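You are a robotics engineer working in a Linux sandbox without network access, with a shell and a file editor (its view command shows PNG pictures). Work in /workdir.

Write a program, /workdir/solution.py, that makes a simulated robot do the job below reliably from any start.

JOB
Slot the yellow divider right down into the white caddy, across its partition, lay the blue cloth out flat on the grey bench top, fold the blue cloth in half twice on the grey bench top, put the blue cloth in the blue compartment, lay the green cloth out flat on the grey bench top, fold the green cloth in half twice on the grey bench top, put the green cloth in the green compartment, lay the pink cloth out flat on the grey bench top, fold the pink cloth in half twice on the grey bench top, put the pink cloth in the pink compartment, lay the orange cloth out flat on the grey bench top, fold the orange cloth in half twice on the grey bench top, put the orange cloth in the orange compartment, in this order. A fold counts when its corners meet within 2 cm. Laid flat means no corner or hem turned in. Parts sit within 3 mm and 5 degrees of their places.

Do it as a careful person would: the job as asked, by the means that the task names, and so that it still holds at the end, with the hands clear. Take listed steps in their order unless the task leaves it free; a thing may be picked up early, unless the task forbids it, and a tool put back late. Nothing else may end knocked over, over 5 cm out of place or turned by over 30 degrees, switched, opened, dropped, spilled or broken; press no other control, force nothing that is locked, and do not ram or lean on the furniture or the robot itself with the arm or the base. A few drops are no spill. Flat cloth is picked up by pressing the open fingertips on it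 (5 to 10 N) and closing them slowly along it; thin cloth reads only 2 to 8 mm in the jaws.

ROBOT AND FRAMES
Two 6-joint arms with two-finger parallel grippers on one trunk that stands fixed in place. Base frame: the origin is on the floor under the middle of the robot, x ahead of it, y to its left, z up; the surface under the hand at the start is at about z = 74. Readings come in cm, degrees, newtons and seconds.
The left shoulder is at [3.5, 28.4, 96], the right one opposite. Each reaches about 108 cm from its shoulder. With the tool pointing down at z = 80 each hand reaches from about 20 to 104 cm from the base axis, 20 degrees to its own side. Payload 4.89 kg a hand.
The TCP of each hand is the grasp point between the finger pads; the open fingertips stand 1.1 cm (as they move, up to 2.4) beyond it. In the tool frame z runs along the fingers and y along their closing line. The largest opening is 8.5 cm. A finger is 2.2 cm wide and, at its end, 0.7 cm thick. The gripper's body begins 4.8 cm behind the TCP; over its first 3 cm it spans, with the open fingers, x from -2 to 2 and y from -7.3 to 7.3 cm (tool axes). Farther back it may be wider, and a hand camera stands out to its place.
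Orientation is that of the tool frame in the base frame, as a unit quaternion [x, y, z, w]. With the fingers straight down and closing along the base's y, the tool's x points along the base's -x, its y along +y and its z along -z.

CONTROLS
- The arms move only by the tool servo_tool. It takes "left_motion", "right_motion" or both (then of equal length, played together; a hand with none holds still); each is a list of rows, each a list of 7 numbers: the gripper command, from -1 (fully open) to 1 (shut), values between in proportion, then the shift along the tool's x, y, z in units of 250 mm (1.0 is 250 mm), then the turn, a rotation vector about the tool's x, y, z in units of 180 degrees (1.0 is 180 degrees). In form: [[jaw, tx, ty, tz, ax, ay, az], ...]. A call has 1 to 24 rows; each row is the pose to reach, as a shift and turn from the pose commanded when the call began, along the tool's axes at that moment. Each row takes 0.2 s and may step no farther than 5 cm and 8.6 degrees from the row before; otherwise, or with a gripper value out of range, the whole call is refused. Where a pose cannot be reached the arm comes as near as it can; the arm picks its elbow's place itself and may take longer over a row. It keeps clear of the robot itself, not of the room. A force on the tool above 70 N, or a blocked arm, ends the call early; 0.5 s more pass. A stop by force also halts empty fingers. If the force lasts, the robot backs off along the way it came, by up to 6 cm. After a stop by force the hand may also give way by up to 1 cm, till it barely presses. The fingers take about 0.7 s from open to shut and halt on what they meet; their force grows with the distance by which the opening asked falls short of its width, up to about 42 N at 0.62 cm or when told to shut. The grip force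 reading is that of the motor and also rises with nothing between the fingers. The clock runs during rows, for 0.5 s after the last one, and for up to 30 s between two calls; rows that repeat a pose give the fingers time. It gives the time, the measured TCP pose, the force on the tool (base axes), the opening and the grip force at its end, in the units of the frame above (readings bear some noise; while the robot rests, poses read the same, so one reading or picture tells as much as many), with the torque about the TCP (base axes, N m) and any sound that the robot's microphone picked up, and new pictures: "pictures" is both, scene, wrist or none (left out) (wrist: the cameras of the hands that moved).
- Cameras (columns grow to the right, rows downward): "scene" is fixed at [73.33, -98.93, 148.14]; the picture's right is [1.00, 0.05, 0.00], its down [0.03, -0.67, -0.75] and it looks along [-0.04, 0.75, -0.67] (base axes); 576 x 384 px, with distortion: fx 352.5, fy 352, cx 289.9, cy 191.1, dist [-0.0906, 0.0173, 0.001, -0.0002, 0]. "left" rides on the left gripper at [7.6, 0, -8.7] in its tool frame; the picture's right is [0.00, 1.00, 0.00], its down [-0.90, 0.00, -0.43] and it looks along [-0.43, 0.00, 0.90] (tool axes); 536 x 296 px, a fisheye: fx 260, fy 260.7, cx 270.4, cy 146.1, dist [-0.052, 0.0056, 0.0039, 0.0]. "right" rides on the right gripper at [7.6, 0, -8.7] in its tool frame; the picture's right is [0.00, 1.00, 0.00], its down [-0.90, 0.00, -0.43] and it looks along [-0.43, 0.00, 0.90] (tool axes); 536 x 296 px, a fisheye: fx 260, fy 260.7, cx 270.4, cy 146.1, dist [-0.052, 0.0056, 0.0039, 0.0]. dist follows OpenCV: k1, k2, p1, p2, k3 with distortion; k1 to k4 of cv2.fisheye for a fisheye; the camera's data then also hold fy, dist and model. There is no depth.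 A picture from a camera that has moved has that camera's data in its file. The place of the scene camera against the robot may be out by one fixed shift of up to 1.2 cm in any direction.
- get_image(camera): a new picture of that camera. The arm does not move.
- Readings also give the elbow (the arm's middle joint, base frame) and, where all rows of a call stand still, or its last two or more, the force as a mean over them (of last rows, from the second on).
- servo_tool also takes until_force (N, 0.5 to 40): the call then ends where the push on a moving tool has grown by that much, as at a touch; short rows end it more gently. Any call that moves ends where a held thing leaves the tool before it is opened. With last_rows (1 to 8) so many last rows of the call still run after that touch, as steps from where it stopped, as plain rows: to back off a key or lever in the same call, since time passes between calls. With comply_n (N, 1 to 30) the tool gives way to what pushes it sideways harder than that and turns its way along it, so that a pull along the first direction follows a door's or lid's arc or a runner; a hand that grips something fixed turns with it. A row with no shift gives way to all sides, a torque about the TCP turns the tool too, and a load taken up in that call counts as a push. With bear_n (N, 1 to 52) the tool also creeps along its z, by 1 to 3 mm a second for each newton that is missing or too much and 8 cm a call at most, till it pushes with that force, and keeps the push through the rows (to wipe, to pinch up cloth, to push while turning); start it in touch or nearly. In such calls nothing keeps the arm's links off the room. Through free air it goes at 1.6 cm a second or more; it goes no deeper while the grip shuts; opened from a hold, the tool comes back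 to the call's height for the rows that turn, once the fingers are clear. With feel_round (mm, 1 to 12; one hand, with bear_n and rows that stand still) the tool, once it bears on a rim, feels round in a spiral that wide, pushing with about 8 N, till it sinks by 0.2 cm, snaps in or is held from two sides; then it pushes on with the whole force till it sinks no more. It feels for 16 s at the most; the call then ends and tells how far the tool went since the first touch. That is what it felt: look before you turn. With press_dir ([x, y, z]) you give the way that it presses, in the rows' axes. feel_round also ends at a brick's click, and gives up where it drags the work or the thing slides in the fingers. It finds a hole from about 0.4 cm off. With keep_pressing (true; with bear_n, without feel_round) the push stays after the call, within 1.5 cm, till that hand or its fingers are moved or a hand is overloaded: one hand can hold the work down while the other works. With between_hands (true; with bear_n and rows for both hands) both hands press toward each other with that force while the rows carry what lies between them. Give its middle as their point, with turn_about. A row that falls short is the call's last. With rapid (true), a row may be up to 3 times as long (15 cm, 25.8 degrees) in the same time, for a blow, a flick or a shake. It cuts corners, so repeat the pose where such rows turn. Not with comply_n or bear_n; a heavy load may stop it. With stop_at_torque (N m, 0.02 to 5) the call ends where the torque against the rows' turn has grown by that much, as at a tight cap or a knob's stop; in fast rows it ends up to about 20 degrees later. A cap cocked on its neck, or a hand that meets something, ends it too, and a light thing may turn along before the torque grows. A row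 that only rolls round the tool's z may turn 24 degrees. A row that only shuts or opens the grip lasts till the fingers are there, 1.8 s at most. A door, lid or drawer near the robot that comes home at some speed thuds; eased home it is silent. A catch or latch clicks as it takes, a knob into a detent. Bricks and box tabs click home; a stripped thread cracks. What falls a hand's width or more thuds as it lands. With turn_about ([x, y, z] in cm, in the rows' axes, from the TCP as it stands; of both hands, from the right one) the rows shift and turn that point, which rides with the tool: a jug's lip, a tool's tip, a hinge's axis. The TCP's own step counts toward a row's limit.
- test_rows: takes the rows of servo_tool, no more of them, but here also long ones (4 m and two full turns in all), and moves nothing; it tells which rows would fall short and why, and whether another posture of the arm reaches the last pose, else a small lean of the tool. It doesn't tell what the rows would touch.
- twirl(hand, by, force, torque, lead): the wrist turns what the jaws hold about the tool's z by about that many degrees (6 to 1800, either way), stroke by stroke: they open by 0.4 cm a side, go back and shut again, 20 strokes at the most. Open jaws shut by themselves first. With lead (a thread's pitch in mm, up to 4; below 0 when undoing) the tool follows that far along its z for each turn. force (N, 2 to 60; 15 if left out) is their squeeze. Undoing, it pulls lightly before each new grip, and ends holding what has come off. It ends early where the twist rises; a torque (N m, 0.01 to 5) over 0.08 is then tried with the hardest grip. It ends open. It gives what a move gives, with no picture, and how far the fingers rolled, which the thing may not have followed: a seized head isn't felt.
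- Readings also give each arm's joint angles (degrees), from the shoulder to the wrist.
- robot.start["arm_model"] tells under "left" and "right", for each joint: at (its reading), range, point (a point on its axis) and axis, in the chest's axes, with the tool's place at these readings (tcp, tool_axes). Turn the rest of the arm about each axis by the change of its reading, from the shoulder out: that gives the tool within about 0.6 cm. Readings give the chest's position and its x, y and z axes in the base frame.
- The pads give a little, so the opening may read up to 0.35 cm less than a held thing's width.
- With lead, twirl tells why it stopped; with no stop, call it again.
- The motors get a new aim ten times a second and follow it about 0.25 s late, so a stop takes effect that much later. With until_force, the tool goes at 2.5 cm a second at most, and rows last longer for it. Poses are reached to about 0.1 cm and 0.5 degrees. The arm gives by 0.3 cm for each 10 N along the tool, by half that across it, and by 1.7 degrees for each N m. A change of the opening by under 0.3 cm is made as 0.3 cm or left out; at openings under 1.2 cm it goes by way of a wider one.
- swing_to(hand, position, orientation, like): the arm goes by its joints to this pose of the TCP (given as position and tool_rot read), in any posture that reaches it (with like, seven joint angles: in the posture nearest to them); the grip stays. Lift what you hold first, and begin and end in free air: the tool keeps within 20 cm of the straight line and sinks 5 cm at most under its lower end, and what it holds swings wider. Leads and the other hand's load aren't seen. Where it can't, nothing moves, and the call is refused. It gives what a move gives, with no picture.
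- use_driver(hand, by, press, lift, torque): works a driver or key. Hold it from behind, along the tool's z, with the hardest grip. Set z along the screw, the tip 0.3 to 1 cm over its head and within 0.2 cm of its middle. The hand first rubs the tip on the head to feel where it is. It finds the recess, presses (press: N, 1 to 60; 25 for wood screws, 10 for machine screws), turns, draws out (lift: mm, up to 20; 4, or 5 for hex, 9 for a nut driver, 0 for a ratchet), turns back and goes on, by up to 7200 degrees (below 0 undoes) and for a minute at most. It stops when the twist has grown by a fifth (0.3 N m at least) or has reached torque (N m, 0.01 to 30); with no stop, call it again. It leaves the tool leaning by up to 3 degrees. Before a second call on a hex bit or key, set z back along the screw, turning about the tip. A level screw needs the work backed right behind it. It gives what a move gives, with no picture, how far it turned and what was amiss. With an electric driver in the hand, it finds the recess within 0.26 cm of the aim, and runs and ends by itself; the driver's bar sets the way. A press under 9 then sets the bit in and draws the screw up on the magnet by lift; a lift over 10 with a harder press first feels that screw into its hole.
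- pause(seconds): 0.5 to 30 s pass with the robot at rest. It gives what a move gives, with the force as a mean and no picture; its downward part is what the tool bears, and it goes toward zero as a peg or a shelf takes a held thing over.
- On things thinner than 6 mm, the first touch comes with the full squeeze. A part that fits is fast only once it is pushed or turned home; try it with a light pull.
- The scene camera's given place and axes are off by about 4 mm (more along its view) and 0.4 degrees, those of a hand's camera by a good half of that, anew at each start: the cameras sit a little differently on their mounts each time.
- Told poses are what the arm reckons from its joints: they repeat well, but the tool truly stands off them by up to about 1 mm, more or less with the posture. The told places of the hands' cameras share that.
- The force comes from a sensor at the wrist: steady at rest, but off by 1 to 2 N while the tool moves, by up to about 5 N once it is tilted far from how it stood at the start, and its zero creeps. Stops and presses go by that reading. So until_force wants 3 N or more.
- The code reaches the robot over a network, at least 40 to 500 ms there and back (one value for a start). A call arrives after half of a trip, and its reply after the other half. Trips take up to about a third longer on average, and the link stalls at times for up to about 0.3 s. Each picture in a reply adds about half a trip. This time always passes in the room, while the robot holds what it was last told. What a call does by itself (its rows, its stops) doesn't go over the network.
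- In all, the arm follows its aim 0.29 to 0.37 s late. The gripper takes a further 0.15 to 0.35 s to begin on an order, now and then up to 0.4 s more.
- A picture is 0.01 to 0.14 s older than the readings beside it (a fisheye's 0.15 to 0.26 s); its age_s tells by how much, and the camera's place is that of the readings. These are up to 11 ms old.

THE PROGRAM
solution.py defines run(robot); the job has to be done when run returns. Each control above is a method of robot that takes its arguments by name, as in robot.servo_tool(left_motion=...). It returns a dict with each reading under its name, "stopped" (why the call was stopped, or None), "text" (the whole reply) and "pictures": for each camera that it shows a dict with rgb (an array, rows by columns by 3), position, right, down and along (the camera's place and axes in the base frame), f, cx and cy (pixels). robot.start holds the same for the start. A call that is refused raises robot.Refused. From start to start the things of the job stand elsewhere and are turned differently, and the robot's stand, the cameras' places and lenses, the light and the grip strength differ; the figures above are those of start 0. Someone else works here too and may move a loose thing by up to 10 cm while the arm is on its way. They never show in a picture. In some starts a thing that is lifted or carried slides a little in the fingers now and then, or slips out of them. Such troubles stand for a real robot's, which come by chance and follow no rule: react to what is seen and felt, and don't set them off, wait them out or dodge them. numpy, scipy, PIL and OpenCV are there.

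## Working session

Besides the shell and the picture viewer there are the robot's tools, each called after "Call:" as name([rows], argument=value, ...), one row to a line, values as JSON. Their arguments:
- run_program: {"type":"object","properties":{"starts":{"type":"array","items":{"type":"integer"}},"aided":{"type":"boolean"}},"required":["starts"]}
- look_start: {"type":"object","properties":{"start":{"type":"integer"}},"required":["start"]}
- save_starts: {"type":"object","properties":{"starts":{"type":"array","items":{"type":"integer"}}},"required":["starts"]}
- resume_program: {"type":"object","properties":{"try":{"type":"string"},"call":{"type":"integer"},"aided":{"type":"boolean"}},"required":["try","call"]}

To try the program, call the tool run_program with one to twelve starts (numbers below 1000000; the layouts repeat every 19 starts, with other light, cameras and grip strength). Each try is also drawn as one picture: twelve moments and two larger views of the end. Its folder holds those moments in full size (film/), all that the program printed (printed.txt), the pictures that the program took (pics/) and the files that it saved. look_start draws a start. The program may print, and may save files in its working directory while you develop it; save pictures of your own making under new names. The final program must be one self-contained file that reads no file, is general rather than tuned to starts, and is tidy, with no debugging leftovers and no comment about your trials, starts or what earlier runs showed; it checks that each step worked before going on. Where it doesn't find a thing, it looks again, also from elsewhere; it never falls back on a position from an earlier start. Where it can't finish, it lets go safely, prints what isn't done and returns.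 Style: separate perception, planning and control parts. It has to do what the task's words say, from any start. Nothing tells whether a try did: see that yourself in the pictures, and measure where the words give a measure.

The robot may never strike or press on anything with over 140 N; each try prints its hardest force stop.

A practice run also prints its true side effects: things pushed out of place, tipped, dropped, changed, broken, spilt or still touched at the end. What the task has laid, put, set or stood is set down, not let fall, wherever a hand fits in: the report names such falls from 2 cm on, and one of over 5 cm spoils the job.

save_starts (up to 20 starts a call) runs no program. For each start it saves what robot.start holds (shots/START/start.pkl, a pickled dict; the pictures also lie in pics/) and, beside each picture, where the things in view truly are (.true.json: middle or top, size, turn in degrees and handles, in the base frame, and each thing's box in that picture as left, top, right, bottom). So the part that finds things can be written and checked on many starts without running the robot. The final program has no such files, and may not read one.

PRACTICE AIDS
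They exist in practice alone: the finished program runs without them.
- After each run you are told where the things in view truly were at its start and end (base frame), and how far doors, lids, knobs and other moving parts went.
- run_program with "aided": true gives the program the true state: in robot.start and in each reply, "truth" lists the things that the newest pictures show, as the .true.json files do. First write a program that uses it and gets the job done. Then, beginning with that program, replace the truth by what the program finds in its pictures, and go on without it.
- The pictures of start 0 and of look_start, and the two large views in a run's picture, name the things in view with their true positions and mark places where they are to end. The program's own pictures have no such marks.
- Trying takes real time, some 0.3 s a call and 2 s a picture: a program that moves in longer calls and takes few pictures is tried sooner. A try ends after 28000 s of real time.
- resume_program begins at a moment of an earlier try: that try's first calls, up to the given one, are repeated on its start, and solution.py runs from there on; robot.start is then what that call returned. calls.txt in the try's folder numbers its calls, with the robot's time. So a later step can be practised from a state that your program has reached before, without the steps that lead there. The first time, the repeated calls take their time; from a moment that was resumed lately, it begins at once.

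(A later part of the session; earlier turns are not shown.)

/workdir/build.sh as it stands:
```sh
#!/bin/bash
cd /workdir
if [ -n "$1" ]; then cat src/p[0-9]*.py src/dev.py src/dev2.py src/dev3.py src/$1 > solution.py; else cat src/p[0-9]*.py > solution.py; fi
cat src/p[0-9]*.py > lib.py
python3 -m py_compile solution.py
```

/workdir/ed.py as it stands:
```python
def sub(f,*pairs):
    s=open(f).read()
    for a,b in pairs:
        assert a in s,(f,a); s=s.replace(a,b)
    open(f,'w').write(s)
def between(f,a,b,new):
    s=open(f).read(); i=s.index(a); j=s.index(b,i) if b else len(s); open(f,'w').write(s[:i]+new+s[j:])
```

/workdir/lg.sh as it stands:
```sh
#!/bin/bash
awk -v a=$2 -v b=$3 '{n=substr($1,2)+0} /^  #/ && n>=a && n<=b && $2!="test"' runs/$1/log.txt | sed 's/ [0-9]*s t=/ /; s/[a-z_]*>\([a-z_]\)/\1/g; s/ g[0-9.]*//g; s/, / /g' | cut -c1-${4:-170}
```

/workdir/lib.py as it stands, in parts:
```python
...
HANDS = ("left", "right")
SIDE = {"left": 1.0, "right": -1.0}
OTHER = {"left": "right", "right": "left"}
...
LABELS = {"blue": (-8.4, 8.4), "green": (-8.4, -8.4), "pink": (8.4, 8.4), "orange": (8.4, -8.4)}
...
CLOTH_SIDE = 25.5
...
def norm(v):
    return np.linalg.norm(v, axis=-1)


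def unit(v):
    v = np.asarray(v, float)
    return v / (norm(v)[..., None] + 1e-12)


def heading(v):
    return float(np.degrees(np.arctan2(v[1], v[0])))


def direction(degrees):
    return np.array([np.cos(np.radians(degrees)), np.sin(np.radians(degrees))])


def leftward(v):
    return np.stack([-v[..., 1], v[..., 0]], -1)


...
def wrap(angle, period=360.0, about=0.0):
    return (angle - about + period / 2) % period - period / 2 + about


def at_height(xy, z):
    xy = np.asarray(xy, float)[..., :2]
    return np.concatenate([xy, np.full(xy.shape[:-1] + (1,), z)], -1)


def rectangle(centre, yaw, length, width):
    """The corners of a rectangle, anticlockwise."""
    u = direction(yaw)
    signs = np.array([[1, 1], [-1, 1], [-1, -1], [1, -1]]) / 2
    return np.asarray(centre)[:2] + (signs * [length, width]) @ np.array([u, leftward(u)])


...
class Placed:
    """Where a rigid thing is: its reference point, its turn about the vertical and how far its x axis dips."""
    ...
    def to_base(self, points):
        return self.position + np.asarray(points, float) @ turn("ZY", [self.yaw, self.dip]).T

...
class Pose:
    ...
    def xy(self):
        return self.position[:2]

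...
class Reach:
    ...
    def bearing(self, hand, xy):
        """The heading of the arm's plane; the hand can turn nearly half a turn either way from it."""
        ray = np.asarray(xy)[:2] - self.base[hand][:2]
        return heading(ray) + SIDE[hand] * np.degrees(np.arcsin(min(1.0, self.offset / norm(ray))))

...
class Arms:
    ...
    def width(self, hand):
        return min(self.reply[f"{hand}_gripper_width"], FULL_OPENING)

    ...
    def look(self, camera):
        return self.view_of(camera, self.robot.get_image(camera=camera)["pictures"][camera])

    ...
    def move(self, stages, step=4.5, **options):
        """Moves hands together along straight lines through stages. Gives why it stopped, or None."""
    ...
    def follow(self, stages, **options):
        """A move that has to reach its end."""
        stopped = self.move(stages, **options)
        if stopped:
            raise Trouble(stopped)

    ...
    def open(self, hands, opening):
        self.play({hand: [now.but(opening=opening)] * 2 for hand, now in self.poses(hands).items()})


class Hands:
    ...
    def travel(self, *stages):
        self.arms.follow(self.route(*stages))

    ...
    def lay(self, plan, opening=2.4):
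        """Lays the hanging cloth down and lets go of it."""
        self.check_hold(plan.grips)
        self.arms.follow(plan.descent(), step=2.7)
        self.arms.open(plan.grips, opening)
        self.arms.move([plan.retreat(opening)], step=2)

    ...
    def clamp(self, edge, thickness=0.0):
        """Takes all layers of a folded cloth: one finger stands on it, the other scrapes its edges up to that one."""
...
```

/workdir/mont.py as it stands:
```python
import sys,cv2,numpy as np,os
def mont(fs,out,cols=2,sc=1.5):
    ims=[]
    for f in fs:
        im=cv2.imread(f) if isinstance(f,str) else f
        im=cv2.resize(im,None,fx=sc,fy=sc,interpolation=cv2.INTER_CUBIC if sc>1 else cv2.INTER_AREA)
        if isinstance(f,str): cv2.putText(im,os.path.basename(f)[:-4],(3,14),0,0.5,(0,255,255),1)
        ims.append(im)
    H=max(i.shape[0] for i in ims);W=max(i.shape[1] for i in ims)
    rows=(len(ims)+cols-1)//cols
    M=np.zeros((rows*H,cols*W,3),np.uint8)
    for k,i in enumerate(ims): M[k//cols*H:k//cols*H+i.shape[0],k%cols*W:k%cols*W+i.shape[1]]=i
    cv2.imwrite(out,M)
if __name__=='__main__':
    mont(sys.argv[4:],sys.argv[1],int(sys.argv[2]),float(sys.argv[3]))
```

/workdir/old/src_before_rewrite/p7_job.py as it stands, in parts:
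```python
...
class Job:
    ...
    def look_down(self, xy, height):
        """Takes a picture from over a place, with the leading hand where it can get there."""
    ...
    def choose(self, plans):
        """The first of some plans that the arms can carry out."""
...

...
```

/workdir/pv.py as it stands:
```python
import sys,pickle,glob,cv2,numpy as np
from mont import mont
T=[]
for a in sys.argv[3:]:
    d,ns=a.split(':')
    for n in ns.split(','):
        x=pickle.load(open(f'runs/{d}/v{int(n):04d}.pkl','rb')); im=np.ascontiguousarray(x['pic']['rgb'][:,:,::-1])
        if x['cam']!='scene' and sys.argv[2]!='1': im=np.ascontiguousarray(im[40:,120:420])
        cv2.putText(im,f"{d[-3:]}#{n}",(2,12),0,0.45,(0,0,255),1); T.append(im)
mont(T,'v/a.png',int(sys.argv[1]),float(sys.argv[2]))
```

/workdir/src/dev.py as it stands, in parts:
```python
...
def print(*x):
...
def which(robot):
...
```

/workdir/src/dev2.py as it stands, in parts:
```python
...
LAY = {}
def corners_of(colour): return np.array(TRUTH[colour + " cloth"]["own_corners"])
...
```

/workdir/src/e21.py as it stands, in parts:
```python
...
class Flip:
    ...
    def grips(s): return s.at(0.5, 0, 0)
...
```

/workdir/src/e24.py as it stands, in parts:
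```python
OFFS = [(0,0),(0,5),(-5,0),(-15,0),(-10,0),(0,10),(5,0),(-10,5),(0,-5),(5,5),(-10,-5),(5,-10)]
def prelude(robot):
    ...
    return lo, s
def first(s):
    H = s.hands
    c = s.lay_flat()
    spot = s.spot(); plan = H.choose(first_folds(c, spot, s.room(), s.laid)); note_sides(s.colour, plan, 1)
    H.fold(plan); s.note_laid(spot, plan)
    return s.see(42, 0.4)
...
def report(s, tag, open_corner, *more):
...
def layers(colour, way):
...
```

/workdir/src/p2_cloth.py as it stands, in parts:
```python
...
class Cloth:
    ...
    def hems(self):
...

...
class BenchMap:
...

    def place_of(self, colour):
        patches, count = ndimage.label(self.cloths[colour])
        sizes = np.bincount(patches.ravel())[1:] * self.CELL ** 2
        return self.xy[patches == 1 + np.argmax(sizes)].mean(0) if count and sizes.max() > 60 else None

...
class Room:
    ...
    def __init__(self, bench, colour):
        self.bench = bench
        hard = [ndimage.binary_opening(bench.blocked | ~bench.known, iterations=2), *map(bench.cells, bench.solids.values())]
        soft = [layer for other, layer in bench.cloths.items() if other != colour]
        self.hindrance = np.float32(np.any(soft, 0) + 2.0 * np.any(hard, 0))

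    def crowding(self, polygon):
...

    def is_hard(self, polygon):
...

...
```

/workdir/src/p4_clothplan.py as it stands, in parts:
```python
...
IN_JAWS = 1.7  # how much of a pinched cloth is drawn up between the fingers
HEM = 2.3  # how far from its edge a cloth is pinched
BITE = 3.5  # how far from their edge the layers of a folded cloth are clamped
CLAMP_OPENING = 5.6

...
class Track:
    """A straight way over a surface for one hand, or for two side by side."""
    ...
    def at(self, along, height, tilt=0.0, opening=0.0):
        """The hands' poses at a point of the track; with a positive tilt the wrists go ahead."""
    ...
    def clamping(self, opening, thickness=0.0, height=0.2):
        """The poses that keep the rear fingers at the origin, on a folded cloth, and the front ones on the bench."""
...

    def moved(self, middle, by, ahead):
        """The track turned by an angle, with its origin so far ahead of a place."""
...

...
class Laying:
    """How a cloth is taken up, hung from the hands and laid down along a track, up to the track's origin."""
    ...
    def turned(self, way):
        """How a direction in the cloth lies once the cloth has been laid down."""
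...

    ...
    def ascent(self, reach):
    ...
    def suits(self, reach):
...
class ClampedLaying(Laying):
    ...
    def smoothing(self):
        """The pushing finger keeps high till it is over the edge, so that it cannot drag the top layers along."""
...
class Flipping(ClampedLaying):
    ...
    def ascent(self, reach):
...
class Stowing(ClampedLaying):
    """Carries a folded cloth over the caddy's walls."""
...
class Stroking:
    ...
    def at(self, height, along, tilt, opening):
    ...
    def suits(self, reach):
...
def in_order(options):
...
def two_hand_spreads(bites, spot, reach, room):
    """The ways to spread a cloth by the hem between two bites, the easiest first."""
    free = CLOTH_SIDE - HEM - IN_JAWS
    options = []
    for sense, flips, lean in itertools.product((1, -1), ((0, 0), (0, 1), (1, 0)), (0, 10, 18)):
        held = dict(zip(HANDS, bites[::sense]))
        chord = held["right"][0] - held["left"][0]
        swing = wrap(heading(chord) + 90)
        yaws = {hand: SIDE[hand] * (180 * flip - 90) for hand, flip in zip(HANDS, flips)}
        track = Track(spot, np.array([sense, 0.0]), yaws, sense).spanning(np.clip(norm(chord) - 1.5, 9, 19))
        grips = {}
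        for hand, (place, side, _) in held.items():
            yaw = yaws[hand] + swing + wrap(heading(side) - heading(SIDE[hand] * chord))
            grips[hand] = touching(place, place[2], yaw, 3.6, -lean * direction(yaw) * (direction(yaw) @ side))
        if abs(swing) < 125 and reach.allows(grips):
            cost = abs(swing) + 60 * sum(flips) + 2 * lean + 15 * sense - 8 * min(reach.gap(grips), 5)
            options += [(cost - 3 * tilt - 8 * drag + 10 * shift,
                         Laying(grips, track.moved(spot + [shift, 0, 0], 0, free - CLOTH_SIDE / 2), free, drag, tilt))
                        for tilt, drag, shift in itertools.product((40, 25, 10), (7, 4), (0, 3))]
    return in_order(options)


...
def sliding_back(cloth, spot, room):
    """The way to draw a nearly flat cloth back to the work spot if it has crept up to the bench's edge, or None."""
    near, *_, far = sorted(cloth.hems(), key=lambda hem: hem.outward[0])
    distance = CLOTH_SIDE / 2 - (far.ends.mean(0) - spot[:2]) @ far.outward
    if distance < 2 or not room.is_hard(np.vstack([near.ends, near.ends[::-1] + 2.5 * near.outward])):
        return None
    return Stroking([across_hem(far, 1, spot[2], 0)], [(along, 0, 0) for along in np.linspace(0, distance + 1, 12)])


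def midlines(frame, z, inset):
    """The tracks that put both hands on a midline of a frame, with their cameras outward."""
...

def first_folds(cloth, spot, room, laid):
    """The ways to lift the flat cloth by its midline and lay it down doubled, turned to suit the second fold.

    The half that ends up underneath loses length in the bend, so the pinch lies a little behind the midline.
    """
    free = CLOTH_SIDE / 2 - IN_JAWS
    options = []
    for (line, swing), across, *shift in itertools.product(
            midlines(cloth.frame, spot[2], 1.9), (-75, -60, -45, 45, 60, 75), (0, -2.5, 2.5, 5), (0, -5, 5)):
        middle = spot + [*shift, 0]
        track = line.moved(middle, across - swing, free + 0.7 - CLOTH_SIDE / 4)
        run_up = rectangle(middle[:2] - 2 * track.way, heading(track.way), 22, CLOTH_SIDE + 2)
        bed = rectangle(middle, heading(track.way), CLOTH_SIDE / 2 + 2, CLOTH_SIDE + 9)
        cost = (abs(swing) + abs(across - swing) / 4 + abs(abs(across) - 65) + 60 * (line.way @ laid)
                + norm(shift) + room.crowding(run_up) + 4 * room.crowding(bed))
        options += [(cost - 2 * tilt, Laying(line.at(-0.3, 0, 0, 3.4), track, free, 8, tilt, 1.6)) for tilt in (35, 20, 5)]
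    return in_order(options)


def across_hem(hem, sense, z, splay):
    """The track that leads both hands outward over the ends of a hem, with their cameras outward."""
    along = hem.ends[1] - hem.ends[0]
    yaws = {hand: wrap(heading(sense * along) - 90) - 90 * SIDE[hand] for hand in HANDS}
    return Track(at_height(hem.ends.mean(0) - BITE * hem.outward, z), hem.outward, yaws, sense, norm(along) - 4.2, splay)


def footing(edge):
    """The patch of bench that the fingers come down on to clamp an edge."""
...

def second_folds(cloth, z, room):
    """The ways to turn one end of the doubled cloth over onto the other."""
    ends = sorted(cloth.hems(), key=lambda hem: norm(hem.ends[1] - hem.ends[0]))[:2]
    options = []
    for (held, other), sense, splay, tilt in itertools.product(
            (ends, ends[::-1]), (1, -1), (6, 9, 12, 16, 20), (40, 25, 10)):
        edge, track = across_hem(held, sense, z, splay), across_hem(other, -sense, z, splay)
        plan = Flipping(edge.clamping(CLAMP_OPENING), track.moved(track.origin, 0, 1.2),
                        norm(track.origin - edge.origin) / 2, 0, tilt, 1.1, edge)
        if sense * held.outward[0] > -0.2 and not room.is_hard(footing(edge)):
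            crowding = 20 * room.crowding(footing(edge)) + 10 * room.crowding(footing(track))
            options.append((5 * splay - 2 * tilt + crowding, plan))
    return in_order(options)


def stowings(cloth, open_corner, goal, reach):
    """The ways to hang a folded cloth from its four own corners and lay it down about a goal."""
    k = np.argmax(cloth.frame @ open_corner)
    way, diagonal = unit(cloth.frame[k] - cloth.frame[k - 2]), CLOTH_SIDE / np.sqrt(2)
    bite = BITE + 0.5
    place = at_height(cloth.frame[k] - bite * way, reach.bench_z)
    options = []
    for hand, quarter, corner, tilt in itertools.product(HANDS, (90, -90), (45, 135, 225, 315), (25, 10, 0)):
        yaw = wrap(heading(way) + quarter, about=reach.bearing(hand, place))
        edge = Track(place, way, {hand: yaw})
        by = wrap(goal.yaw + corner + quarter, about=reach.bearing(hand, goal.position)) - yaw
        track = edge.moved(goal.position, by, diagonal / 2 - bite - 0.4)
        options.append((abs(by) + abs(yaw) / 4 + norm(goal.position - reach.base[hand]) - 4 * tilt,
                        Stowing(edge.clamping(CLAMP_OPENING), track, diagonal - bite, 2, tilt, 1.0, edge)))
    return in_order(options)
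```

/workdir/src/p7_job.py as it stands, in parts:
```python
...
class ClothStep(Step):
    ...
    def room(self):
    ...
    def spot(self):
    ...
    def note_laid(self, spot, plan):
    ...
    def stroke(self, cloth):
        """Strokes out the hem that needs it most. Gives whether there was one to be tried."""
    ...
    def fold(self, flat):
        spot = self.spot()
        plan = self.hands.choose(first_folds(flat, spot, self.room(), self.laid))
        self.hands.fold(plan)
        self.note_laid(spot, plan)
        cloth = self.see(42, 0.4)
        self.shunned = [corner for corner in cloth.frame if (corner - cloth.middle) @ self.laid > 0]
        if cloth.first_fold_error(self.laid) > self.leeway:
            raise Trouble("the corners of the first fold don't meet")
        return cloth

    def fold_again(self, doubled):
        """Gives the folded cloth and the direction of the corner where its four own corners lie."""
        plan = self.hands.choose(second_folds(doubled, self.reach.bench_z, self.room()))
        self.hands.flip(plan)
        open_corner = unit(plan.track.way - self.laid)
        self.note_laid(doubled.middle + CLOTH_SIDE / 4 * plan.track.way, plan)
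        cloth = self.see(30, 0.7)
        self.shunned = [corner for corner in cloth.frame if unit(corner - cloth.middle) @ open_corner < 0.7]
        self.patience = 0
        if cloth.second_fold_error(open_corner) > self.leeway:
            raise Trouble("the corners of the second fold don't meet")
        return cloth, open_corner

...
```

View /workdir/v/a.png

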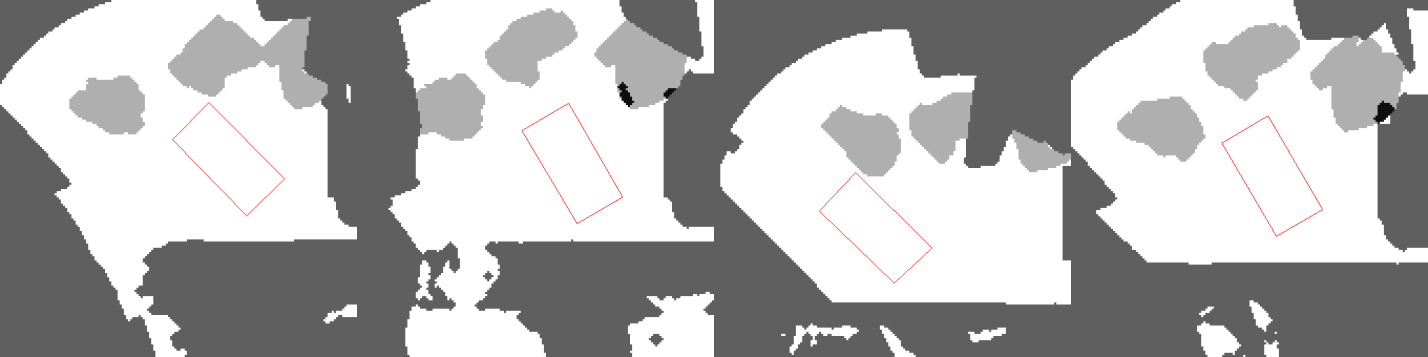

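```bash
cd /workdir && grep -v "^  #" runs/036_start213/log.txt | tail -12 | head -7| cut -c1-160; ./lg.sh 036_start213 45 53 130; for s in 209 211 220; do grep -E "^W" runs/036_start$s/log.txt | tail -2 | head -1; done; python3 pv.py 5 1.01 036_start213:41,55 036_start220:55 036_start209:65,70
```

```text
PLAN 32 [('l', 50.4, 17.4, -87.0, 0.0), ('r', 51.5, -4.0, 93.0, 0.0)] | 2 way-60  t35 
W [0.24, 0.24]
SEE 42 blue 0.4 | t109 [25.3 12.4 25.5 13. ] d0.8 | T [25.5 0.5 25.3 0.3 25.5 25.2] [0.1 0.9 1.1 0.4] 0.51 top1.6
PLAN 42 [('l', 40.2, 3.4, -60.3, 9.0), ('r', 44.3, -3.7, 119.7, 9.0)] | 2 way31  t25 
W [0.88, 0.43]
SEE 55 blue 0.7 | t136 [12.7 12.4 12.6 12.7] d0.2 | T [9.4 9.5 0.3 0.1 0.3 9.3] [0.1 0.9 1.6 0.3] 0.26 top2.0
E-0.47 st0.6
  #45 116.5 fclamp | l [41.71 4.65 76.62] F[-1.9 -1.0 3.3] w1.27 | r [46.06 -3.05 76.65] F[-1.0 0.5 2.4] w1.25
  #46 118.5 fclamp | l [42.02 4.9 76.67] F[-0.24 -1.13 1.4] w0.88 | r [46.49 -2.85 76.69] F[-1.32 0.48 2.74] w0.48
  #47 119.5 fclamp | l [42.35 5.03 77.94] F[-0.9 -0.6 -0.1] w0.88 | r [46.69 -2.77 77.91] F[-0.6 0.7 -0.3] w0.43
  #48 121.3 ffollow | l [48.08 8.32 84.52] F[-0.3 -0.1 -0.2] w0.88 | r [52.49 0.57 84.49] F[-0.6 0.2 0.0] w0.43
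  #49 123.6 flfollow | l [59.93 15.96 77.58] F[1.2 -2.6 -0.4] w0.88 | r [64.69 8.0 77.63] F[-1.8 2.9 -0.9] w0.43
  #50 125.0 flopen | l [59.84 16.0 77.6] F[0.43 -0.49 -0.47] w1.6 | r [64.76 7.85 77.63] F[-0.81 1.31 -0.93] w1.64
  #51 126.2 flay | l [61.98 17.14 80.04] F[-1.0 0.7 -0.5] w1.6 | r [66.72 9.08 79.99] F[-0.1 0.4 -1.1] w1.64
  #52 128.9 stfollow | l [56.9 14.28 77.24] F[-0.1 -0.7 0.4] w1.55 | r [61.78 6.09 77.31] F[-0.7 0.2 0.4] w1.64
  #53 132.2 fsfollow | l [59.3 15.48 76.48] F[-0.8 -0.5 1.6] w5.96 | r [64.01 7.54 76.41] F[-0.5 -0.1 3.4] w6.01
W [0.87, 0.17]
W [0.95, 0.41]
W [0.44, 0.64]Traceback (most recent call last):
  File "/workdir/pv.py", line 7, in <module>
    x=pickle.load(open(f'runs/{d}/v{int(n):04d}.pkl','rb')); im=np.ascontiguousarray(x['pic']['rgb'][:,:,::-1])
                  ~~~~^^^^^^^^^^^^^^^^^^^^^^^^^^^^^^^^^^^^
FileNotFoundError: [Errno 2] No such file or directory: 'runs/036_start213/v0041.pkl'
```

View /workdir/v/a.png

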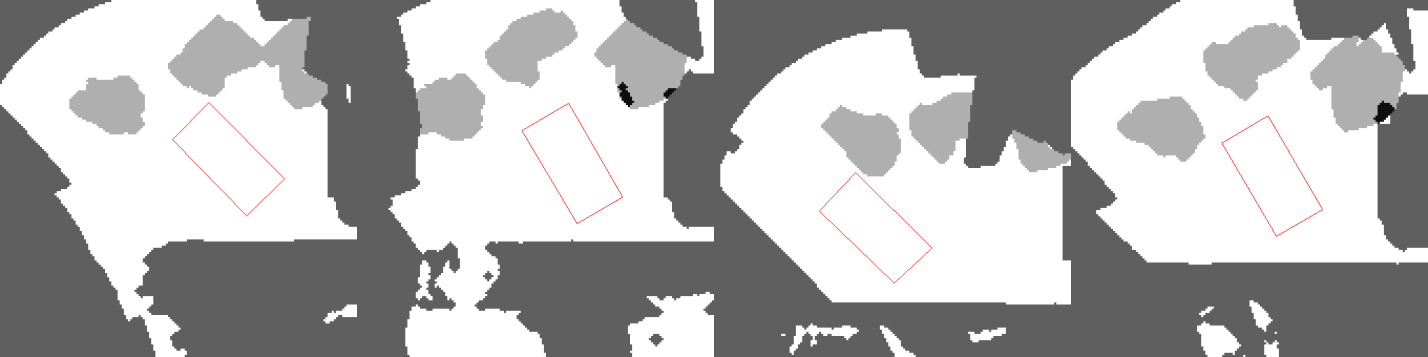

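```bash
cd /workdir && for s in 212 215 218 227; do grep -E "^W" runs/036_start$s/log.txt | sed -n 3p; done; python3 pv.py 5 1.01 036_start213:42,55 036_start220:55 036_start209:65,70
```

```text
W [0.48, 0.48]
W [0.2, 0.2]
W [0.44, 0.8]
W [0.36, 0.4]
```

View /workdir/v/a.png

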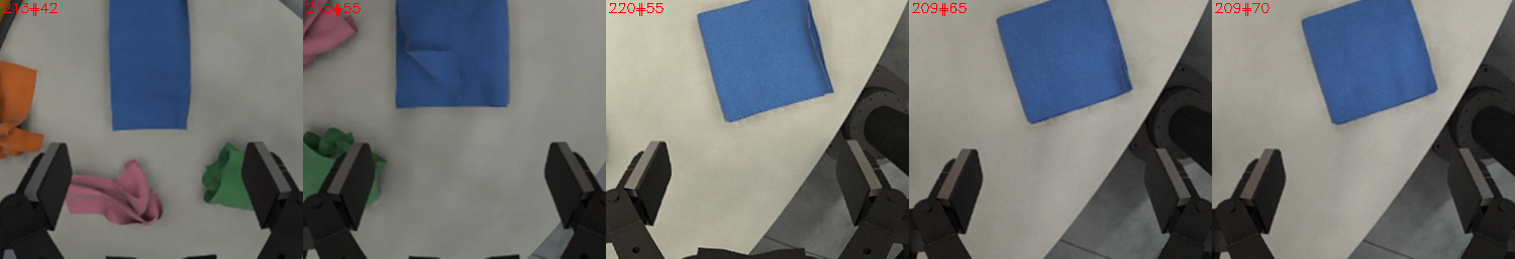

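```bash
cd /workdir
cat > /tmp/a.py <<'E'
from ed import *
sub('src/p2_cloth.py',
("""        hard = [ndimage.binary_opening(bench.blocked | ~bench.known, iterations=2), *map(bench.cells, bench.solids.values())]
""","""        hard = [ndimage.binary_opening(bench.blocked | ~bench.known, iterations=2), bench.xy[..., 0] <= bench.near_edge(),
                *map(bench.cells, bench.solids.values())]
"""),
("""    def place_of(self, colour):
""","""    def near_edge(self):
        \"\"\"Where, seen from the caddy toward the robot, the bench ends.\"\"\"
        x, y = np.moveaxis(self.xy, -1, 0)
        counted = self.known & (abs(y) < 25) & (x < self.solids["caddy"][:, 0].min() + 3)
        mostly_floor = (self.blocked & counted).sum(1) > np.maximum(0.7 * counted.sum(1), 20 / self.CELL)
        return x[mostly_floor].max(initial=0)

    def place_of(self, colour):
"""))
between('src/p4_clothplan.py','def first_folds(','def across_hem(','''def first_folds(cloth, spot, reach, room, laid):
    """The ways to lift the flat cloth by its midline and lay it down doubled, turned to suit the second fold.

    The half that ends up underneath loses length in the bend, so the pinch lies a little behind the midline.
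    """
    free = CLOTH_SIDE / 2 - IN_JAWS
    options = []
    for across, *shift in itertools.product((-75, -60, -45, 45, 60, 75), (0, -2.5, 2.5), (0, -5, 5)):
        middle = spot + [*shift, 0]
        flips = second_folds(rectangle(middle, across, CLOTH_SIDE / 2, CLOTH_SIDE + 3), spot[2], room, (12,))
        flip = next((flip for flip in flips if flip.suits(reach)), None)
        bed = rectangle(middle, across, CLOTH_SIDE / 2 + 2, CLOTH_SIDE + 9)
        for line, swing in midlines(cloth.frame, spot[2], 1.9) if flip else ():
            track = line.moved(middle, across - swing, free + 0.7 - CLOTH_SIDE / 4)
            run_up = rectangle(middle[:2] - 2 * track.way, across, 22, CLOTH_SIDE + 2)
            cost = (abs(swing) + abs(across - swing) / 4 + abs(abs(across) - 65) + 60 * (line.way @ laid)
                    + norm(shift) + room.crowding(run_up) + 3 * room.crowding(bed) - 3 * flip.tilt)
            options += [(cost - 2 * tilt, Laying(line.at(-0.3, 0, 0, 3.4), track, free, 8, tilt, 1.6))
                        for tilt in (35, 20, 5)]
    return in_order(options)


''')
sub('src/p4_clothplan.py',
("def across_hem(hem, sense, z, splay):","def across_hem(ends, sense, z, splay):"),
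("""    along = hem.ends[1] - hem.ends[0]
""","""    along = ends[1] - ends[0]
    outward = -leftward(unit(along))
"""),
("Track(at_height(hem.ends.mean(0) - BITE * hem.outward, z), hem.outward, yaws,","Track(at_height(ends.mean(0) - BITE * outward, z), outward, yaws,"),
("across_hem(far, 1,","across_hem(far.ends, 1,"),
("def second_folds(cloth, z, room):","def second_folds(frame, z, room, splays=(6, 9, 12, 16, 20)):"),
("""sorted(cloth.hems(), key=lambda hem: norm(hem.ends[1] - hem.ends[0]))[:2]""","""sorted(np.stack([frame, np.roll(frame, -1, 0)], 1), key=lambda side: norm(side[1] - side[0]))[:2]"""),
("""itertools.product(
            (ends, ends[::-1]), (1, -1), (6, 9, 12, 16, 20), (40, 25, 10)):""","""itertools.product((ends, ends[::-1]), (1, -1), splays, (40, 25, 10)):"""),
("sense * held.outward[0] > -0.2","sense * edge.way[0] > -0.2"),
("BITE = 3.5 ","BITE = 4.4 "),("CLAMP_OPENING = 5.6","CLAMP_OPENING = 6.2"),("bite = BITE + 0.5\n","bite = BITE\n"),
)
sub('src/p7_job.py',("first_folds(flat, spot, self.room()","first_folds(flat, spot, self.reach, self.room()"),("second_folds(doubled, self","second_folds(doubled.frame, self"))
sub('src/eh.txt',("first_folds(c, spot, s.room()","first_folds(c, spot, s.reach, s.room()"))
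E
PYTHONPATH=.:$PYTHONPATH python3 /tmp/a.py; grep -n "def across_hem" src/p4_clothplan.py
{ cat src/eh.txt; cat <<'E'
def pressed(H, edge, openings):
    H.travel(*(edge.at(openings[0] / 2 - back, h, 0, openings[0]) for back, h in ((1.0, 2.0), (0.6, 0.8), (0, 0.4), (0, 0.2))))
    H.arms.move([edge.at(max(o / 2, 0.4), 0.2, 0, o) for o in (openings[0], *openings)], bear_n=6)
def trial(robot):
    lo, s = prelude(robot); H, A = s.hands, s.arms
    k = OFFS.index(which(robot)); both = k % 2 == 0; S = "KKM"[k % 3]
    doubled = first(s); z = s.reach.bench_z; crease = s.laid
    f = H.choose(second_folds(doubled.frame, z, s.room())); e = f.track.way; LAY[2] = (corners_of("blue")[:, :2] - doubled.middle) @ e
    open_corner = unit(e - crease); oh = min(HANDS, key=lambda h: f.grips[h].xy @ crease)
    H.clamp(f.edge); A.follow(f.ascent(s.reach), step=2.7); A.look(oh); w = f"{A.width(oh):.2f}/{A.width(OTHER[oh]):.2f}"; H.lay(f, 1.6); H.stroke(f.smoothing())
    s.note_laid(doubled.middle + 6.4 * e, f)
    cloth = report(s, "F", open_corner, f"T{f.tilt} w{heading(e):.0f}", w)
    t = f.track.moved(f.track.origin + [0, 0, 0.45], 0, BITE - 1.2 - 4.9)
    if not both: t = Track(t.origin + at_height(t.sense * SIDE[oh] * leftward(e) * (t.span / 2 + 0.7), 0), e, {oh: t.yaws[oh]})
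    pressed(H, t, [3.7, 3.7, 3.2, 2.7, 2.2, 1.8, 1.4, 0, 0]); A.move([t.at(o / 2, 0.2, 0, o) for o in (1.6, 1.6, 2.1, 2.6, 3.1, 3.6, 4.1, 4.6, 4.6)], bear_n=5)
    cloth = report(s, "    d" + "d" * both, open_corner)
    goal = Placed(lo.caddy.to_base([*LABELS["blue"], 0]), lo.caddy.yaw)
    if S == "K": plans = stowings(cloth, unit(e + crease), goal, s.reach)
    else:
        hem = max(cloth.hems(), key=lambda h: h.outward @ crease); way = hem.outward; off = 1.0
        place = at_height(hem.ends.mean(0) - BITE * way + off * e, z); options = []
        for hand, quarter, side, tilt in itertools.product(HANDS, (90, -90), (0, 90, 180, 270), (20, 0)):
            yaw = wrap(heading(way) + quarter, about=s.reach.bearing(hand, place)); edge = Track(place, way, {hand: yaw})
            by = wrap(goal.yaw + side + quarter, about=s.reach.bearing(hand, goal.position)) - yaw
            options.append((abs(by) + abs(yaw) / 4 + 100 * (hand == "left") - 4 * tilt, Stowing(edge.clamping(6.2), edge.moved(goal.position + off * at_height(direction(heading(e) + by), 0), by, 1.6), 8.4, 2, tilt, 1.0, edge)))
        plans = in_order(options)
    plan = H.choose(p for p in plans if not s.room().is_hard(footing(p.edge))); (hand,) = plan.grips
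    H.clamp(plan.edge, 0.42); A.follow([plan.edge.at(-2.5, 4.5)] * 2, step=2); A.look(hand); n = _N[0]
    _pickle.dump((plan.edge.origin, plan.edge.way, np.zeros((4, 3))), open(f"edge{_N[0]}.pk", "wb"))
    A.follow(plan.ascent(s.reach), step=2.7); A.look(hand); w = A.width(hand)
    top = lambda: round(TRUTH["blue cloth"]["top_z"] - 74, 1)
    H.lay(plan, 1.8); A.look(hand); before = layers("blue", plan.turned(e))[:10], top()
    H.stroke(plan.smoothing()); view = lo.look_down(goal.position[:2], 30)
    print("\nRES    ", S, n, w, *before, _N[0], layers("blue", plan.turned(e)), top())
E
} > src/e25.py
./build.sh e25.py && for l in 0 1 2 3 6 7 13 17 18; do ( time python3 mock.py $l ) 2>&1 | grep -E "clock|real|Err" | tr '\n' ' '; grep -E "^RES|PLAN" /tmp/mock/log.txt | tail -6 | sed 's/M 1.*//; s/PLAN.*|//' | tr '\n' ' '; echo; done
```

```text
352:def across_hem(ends, sense, z, splay):
clock 174.2 real	0m4.873s  2 way-120  t35   2 way150    RES F 59 T40 w150 0.40/0.40  RES     dd 64   1 way-135  t25  RES     K 71 0.4  
clock 158.7 real	0m4.492s  2 way135  t35   2 way-135    RES F 52 T40 w-135 0.40/0.40  RES     d 57   1 way-135  t25  RES     K 65 0.4  
clock 166.4 real	0m4.921s  2 way-45  t35   2 way-135    RES F 56 T40 w-135 0.40/0.40  RES     dd 61   1 way-0  t20  RES     M 68 0.4  
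clock 165.7 real	0m4.272s  2 way60  t35   2 way-30    RES F 56 T40 w-30 0.40/0.40  RES     d 61   1 way45  t25  RES     K 68 0.4  
clock 158.7 real	0m4.589s  2 way-60  t35   2 way-150    RES F 53 T40 w-150 0.40/0.40  RES     d 58   1 way-90  t20  RES     M 65 0.4  
clock 193.9 real	0m4.943s  2 way-60  t20   2 way-150    RES F 67 T40 w-150 0.40/0.40  RES     dd 72   1 way-135  t25  RES     K 79 0.4  
clock 192.7 real	0m5.409s  2 way-60  t5   2 way-150    RES F 67 T40 w-150 0.40/0.40  RES     d 72   1 way-135  t25  RES     K 79 0.4  
clock 173.2 real	0m4.647s  2 way-45  t35   2 way45  t25  RES F 56 T25 w45 0.40/0.40  RES     dd 61   1 way45  t25  RES     K 69 0.4  
clock 179.1 real	0m5.357s  2 way60  t20   2 way150    RES F 63 T40 w150 0.40/0.40  RES     d 68   1 way90  t20  RES     M 75 0.4  
```

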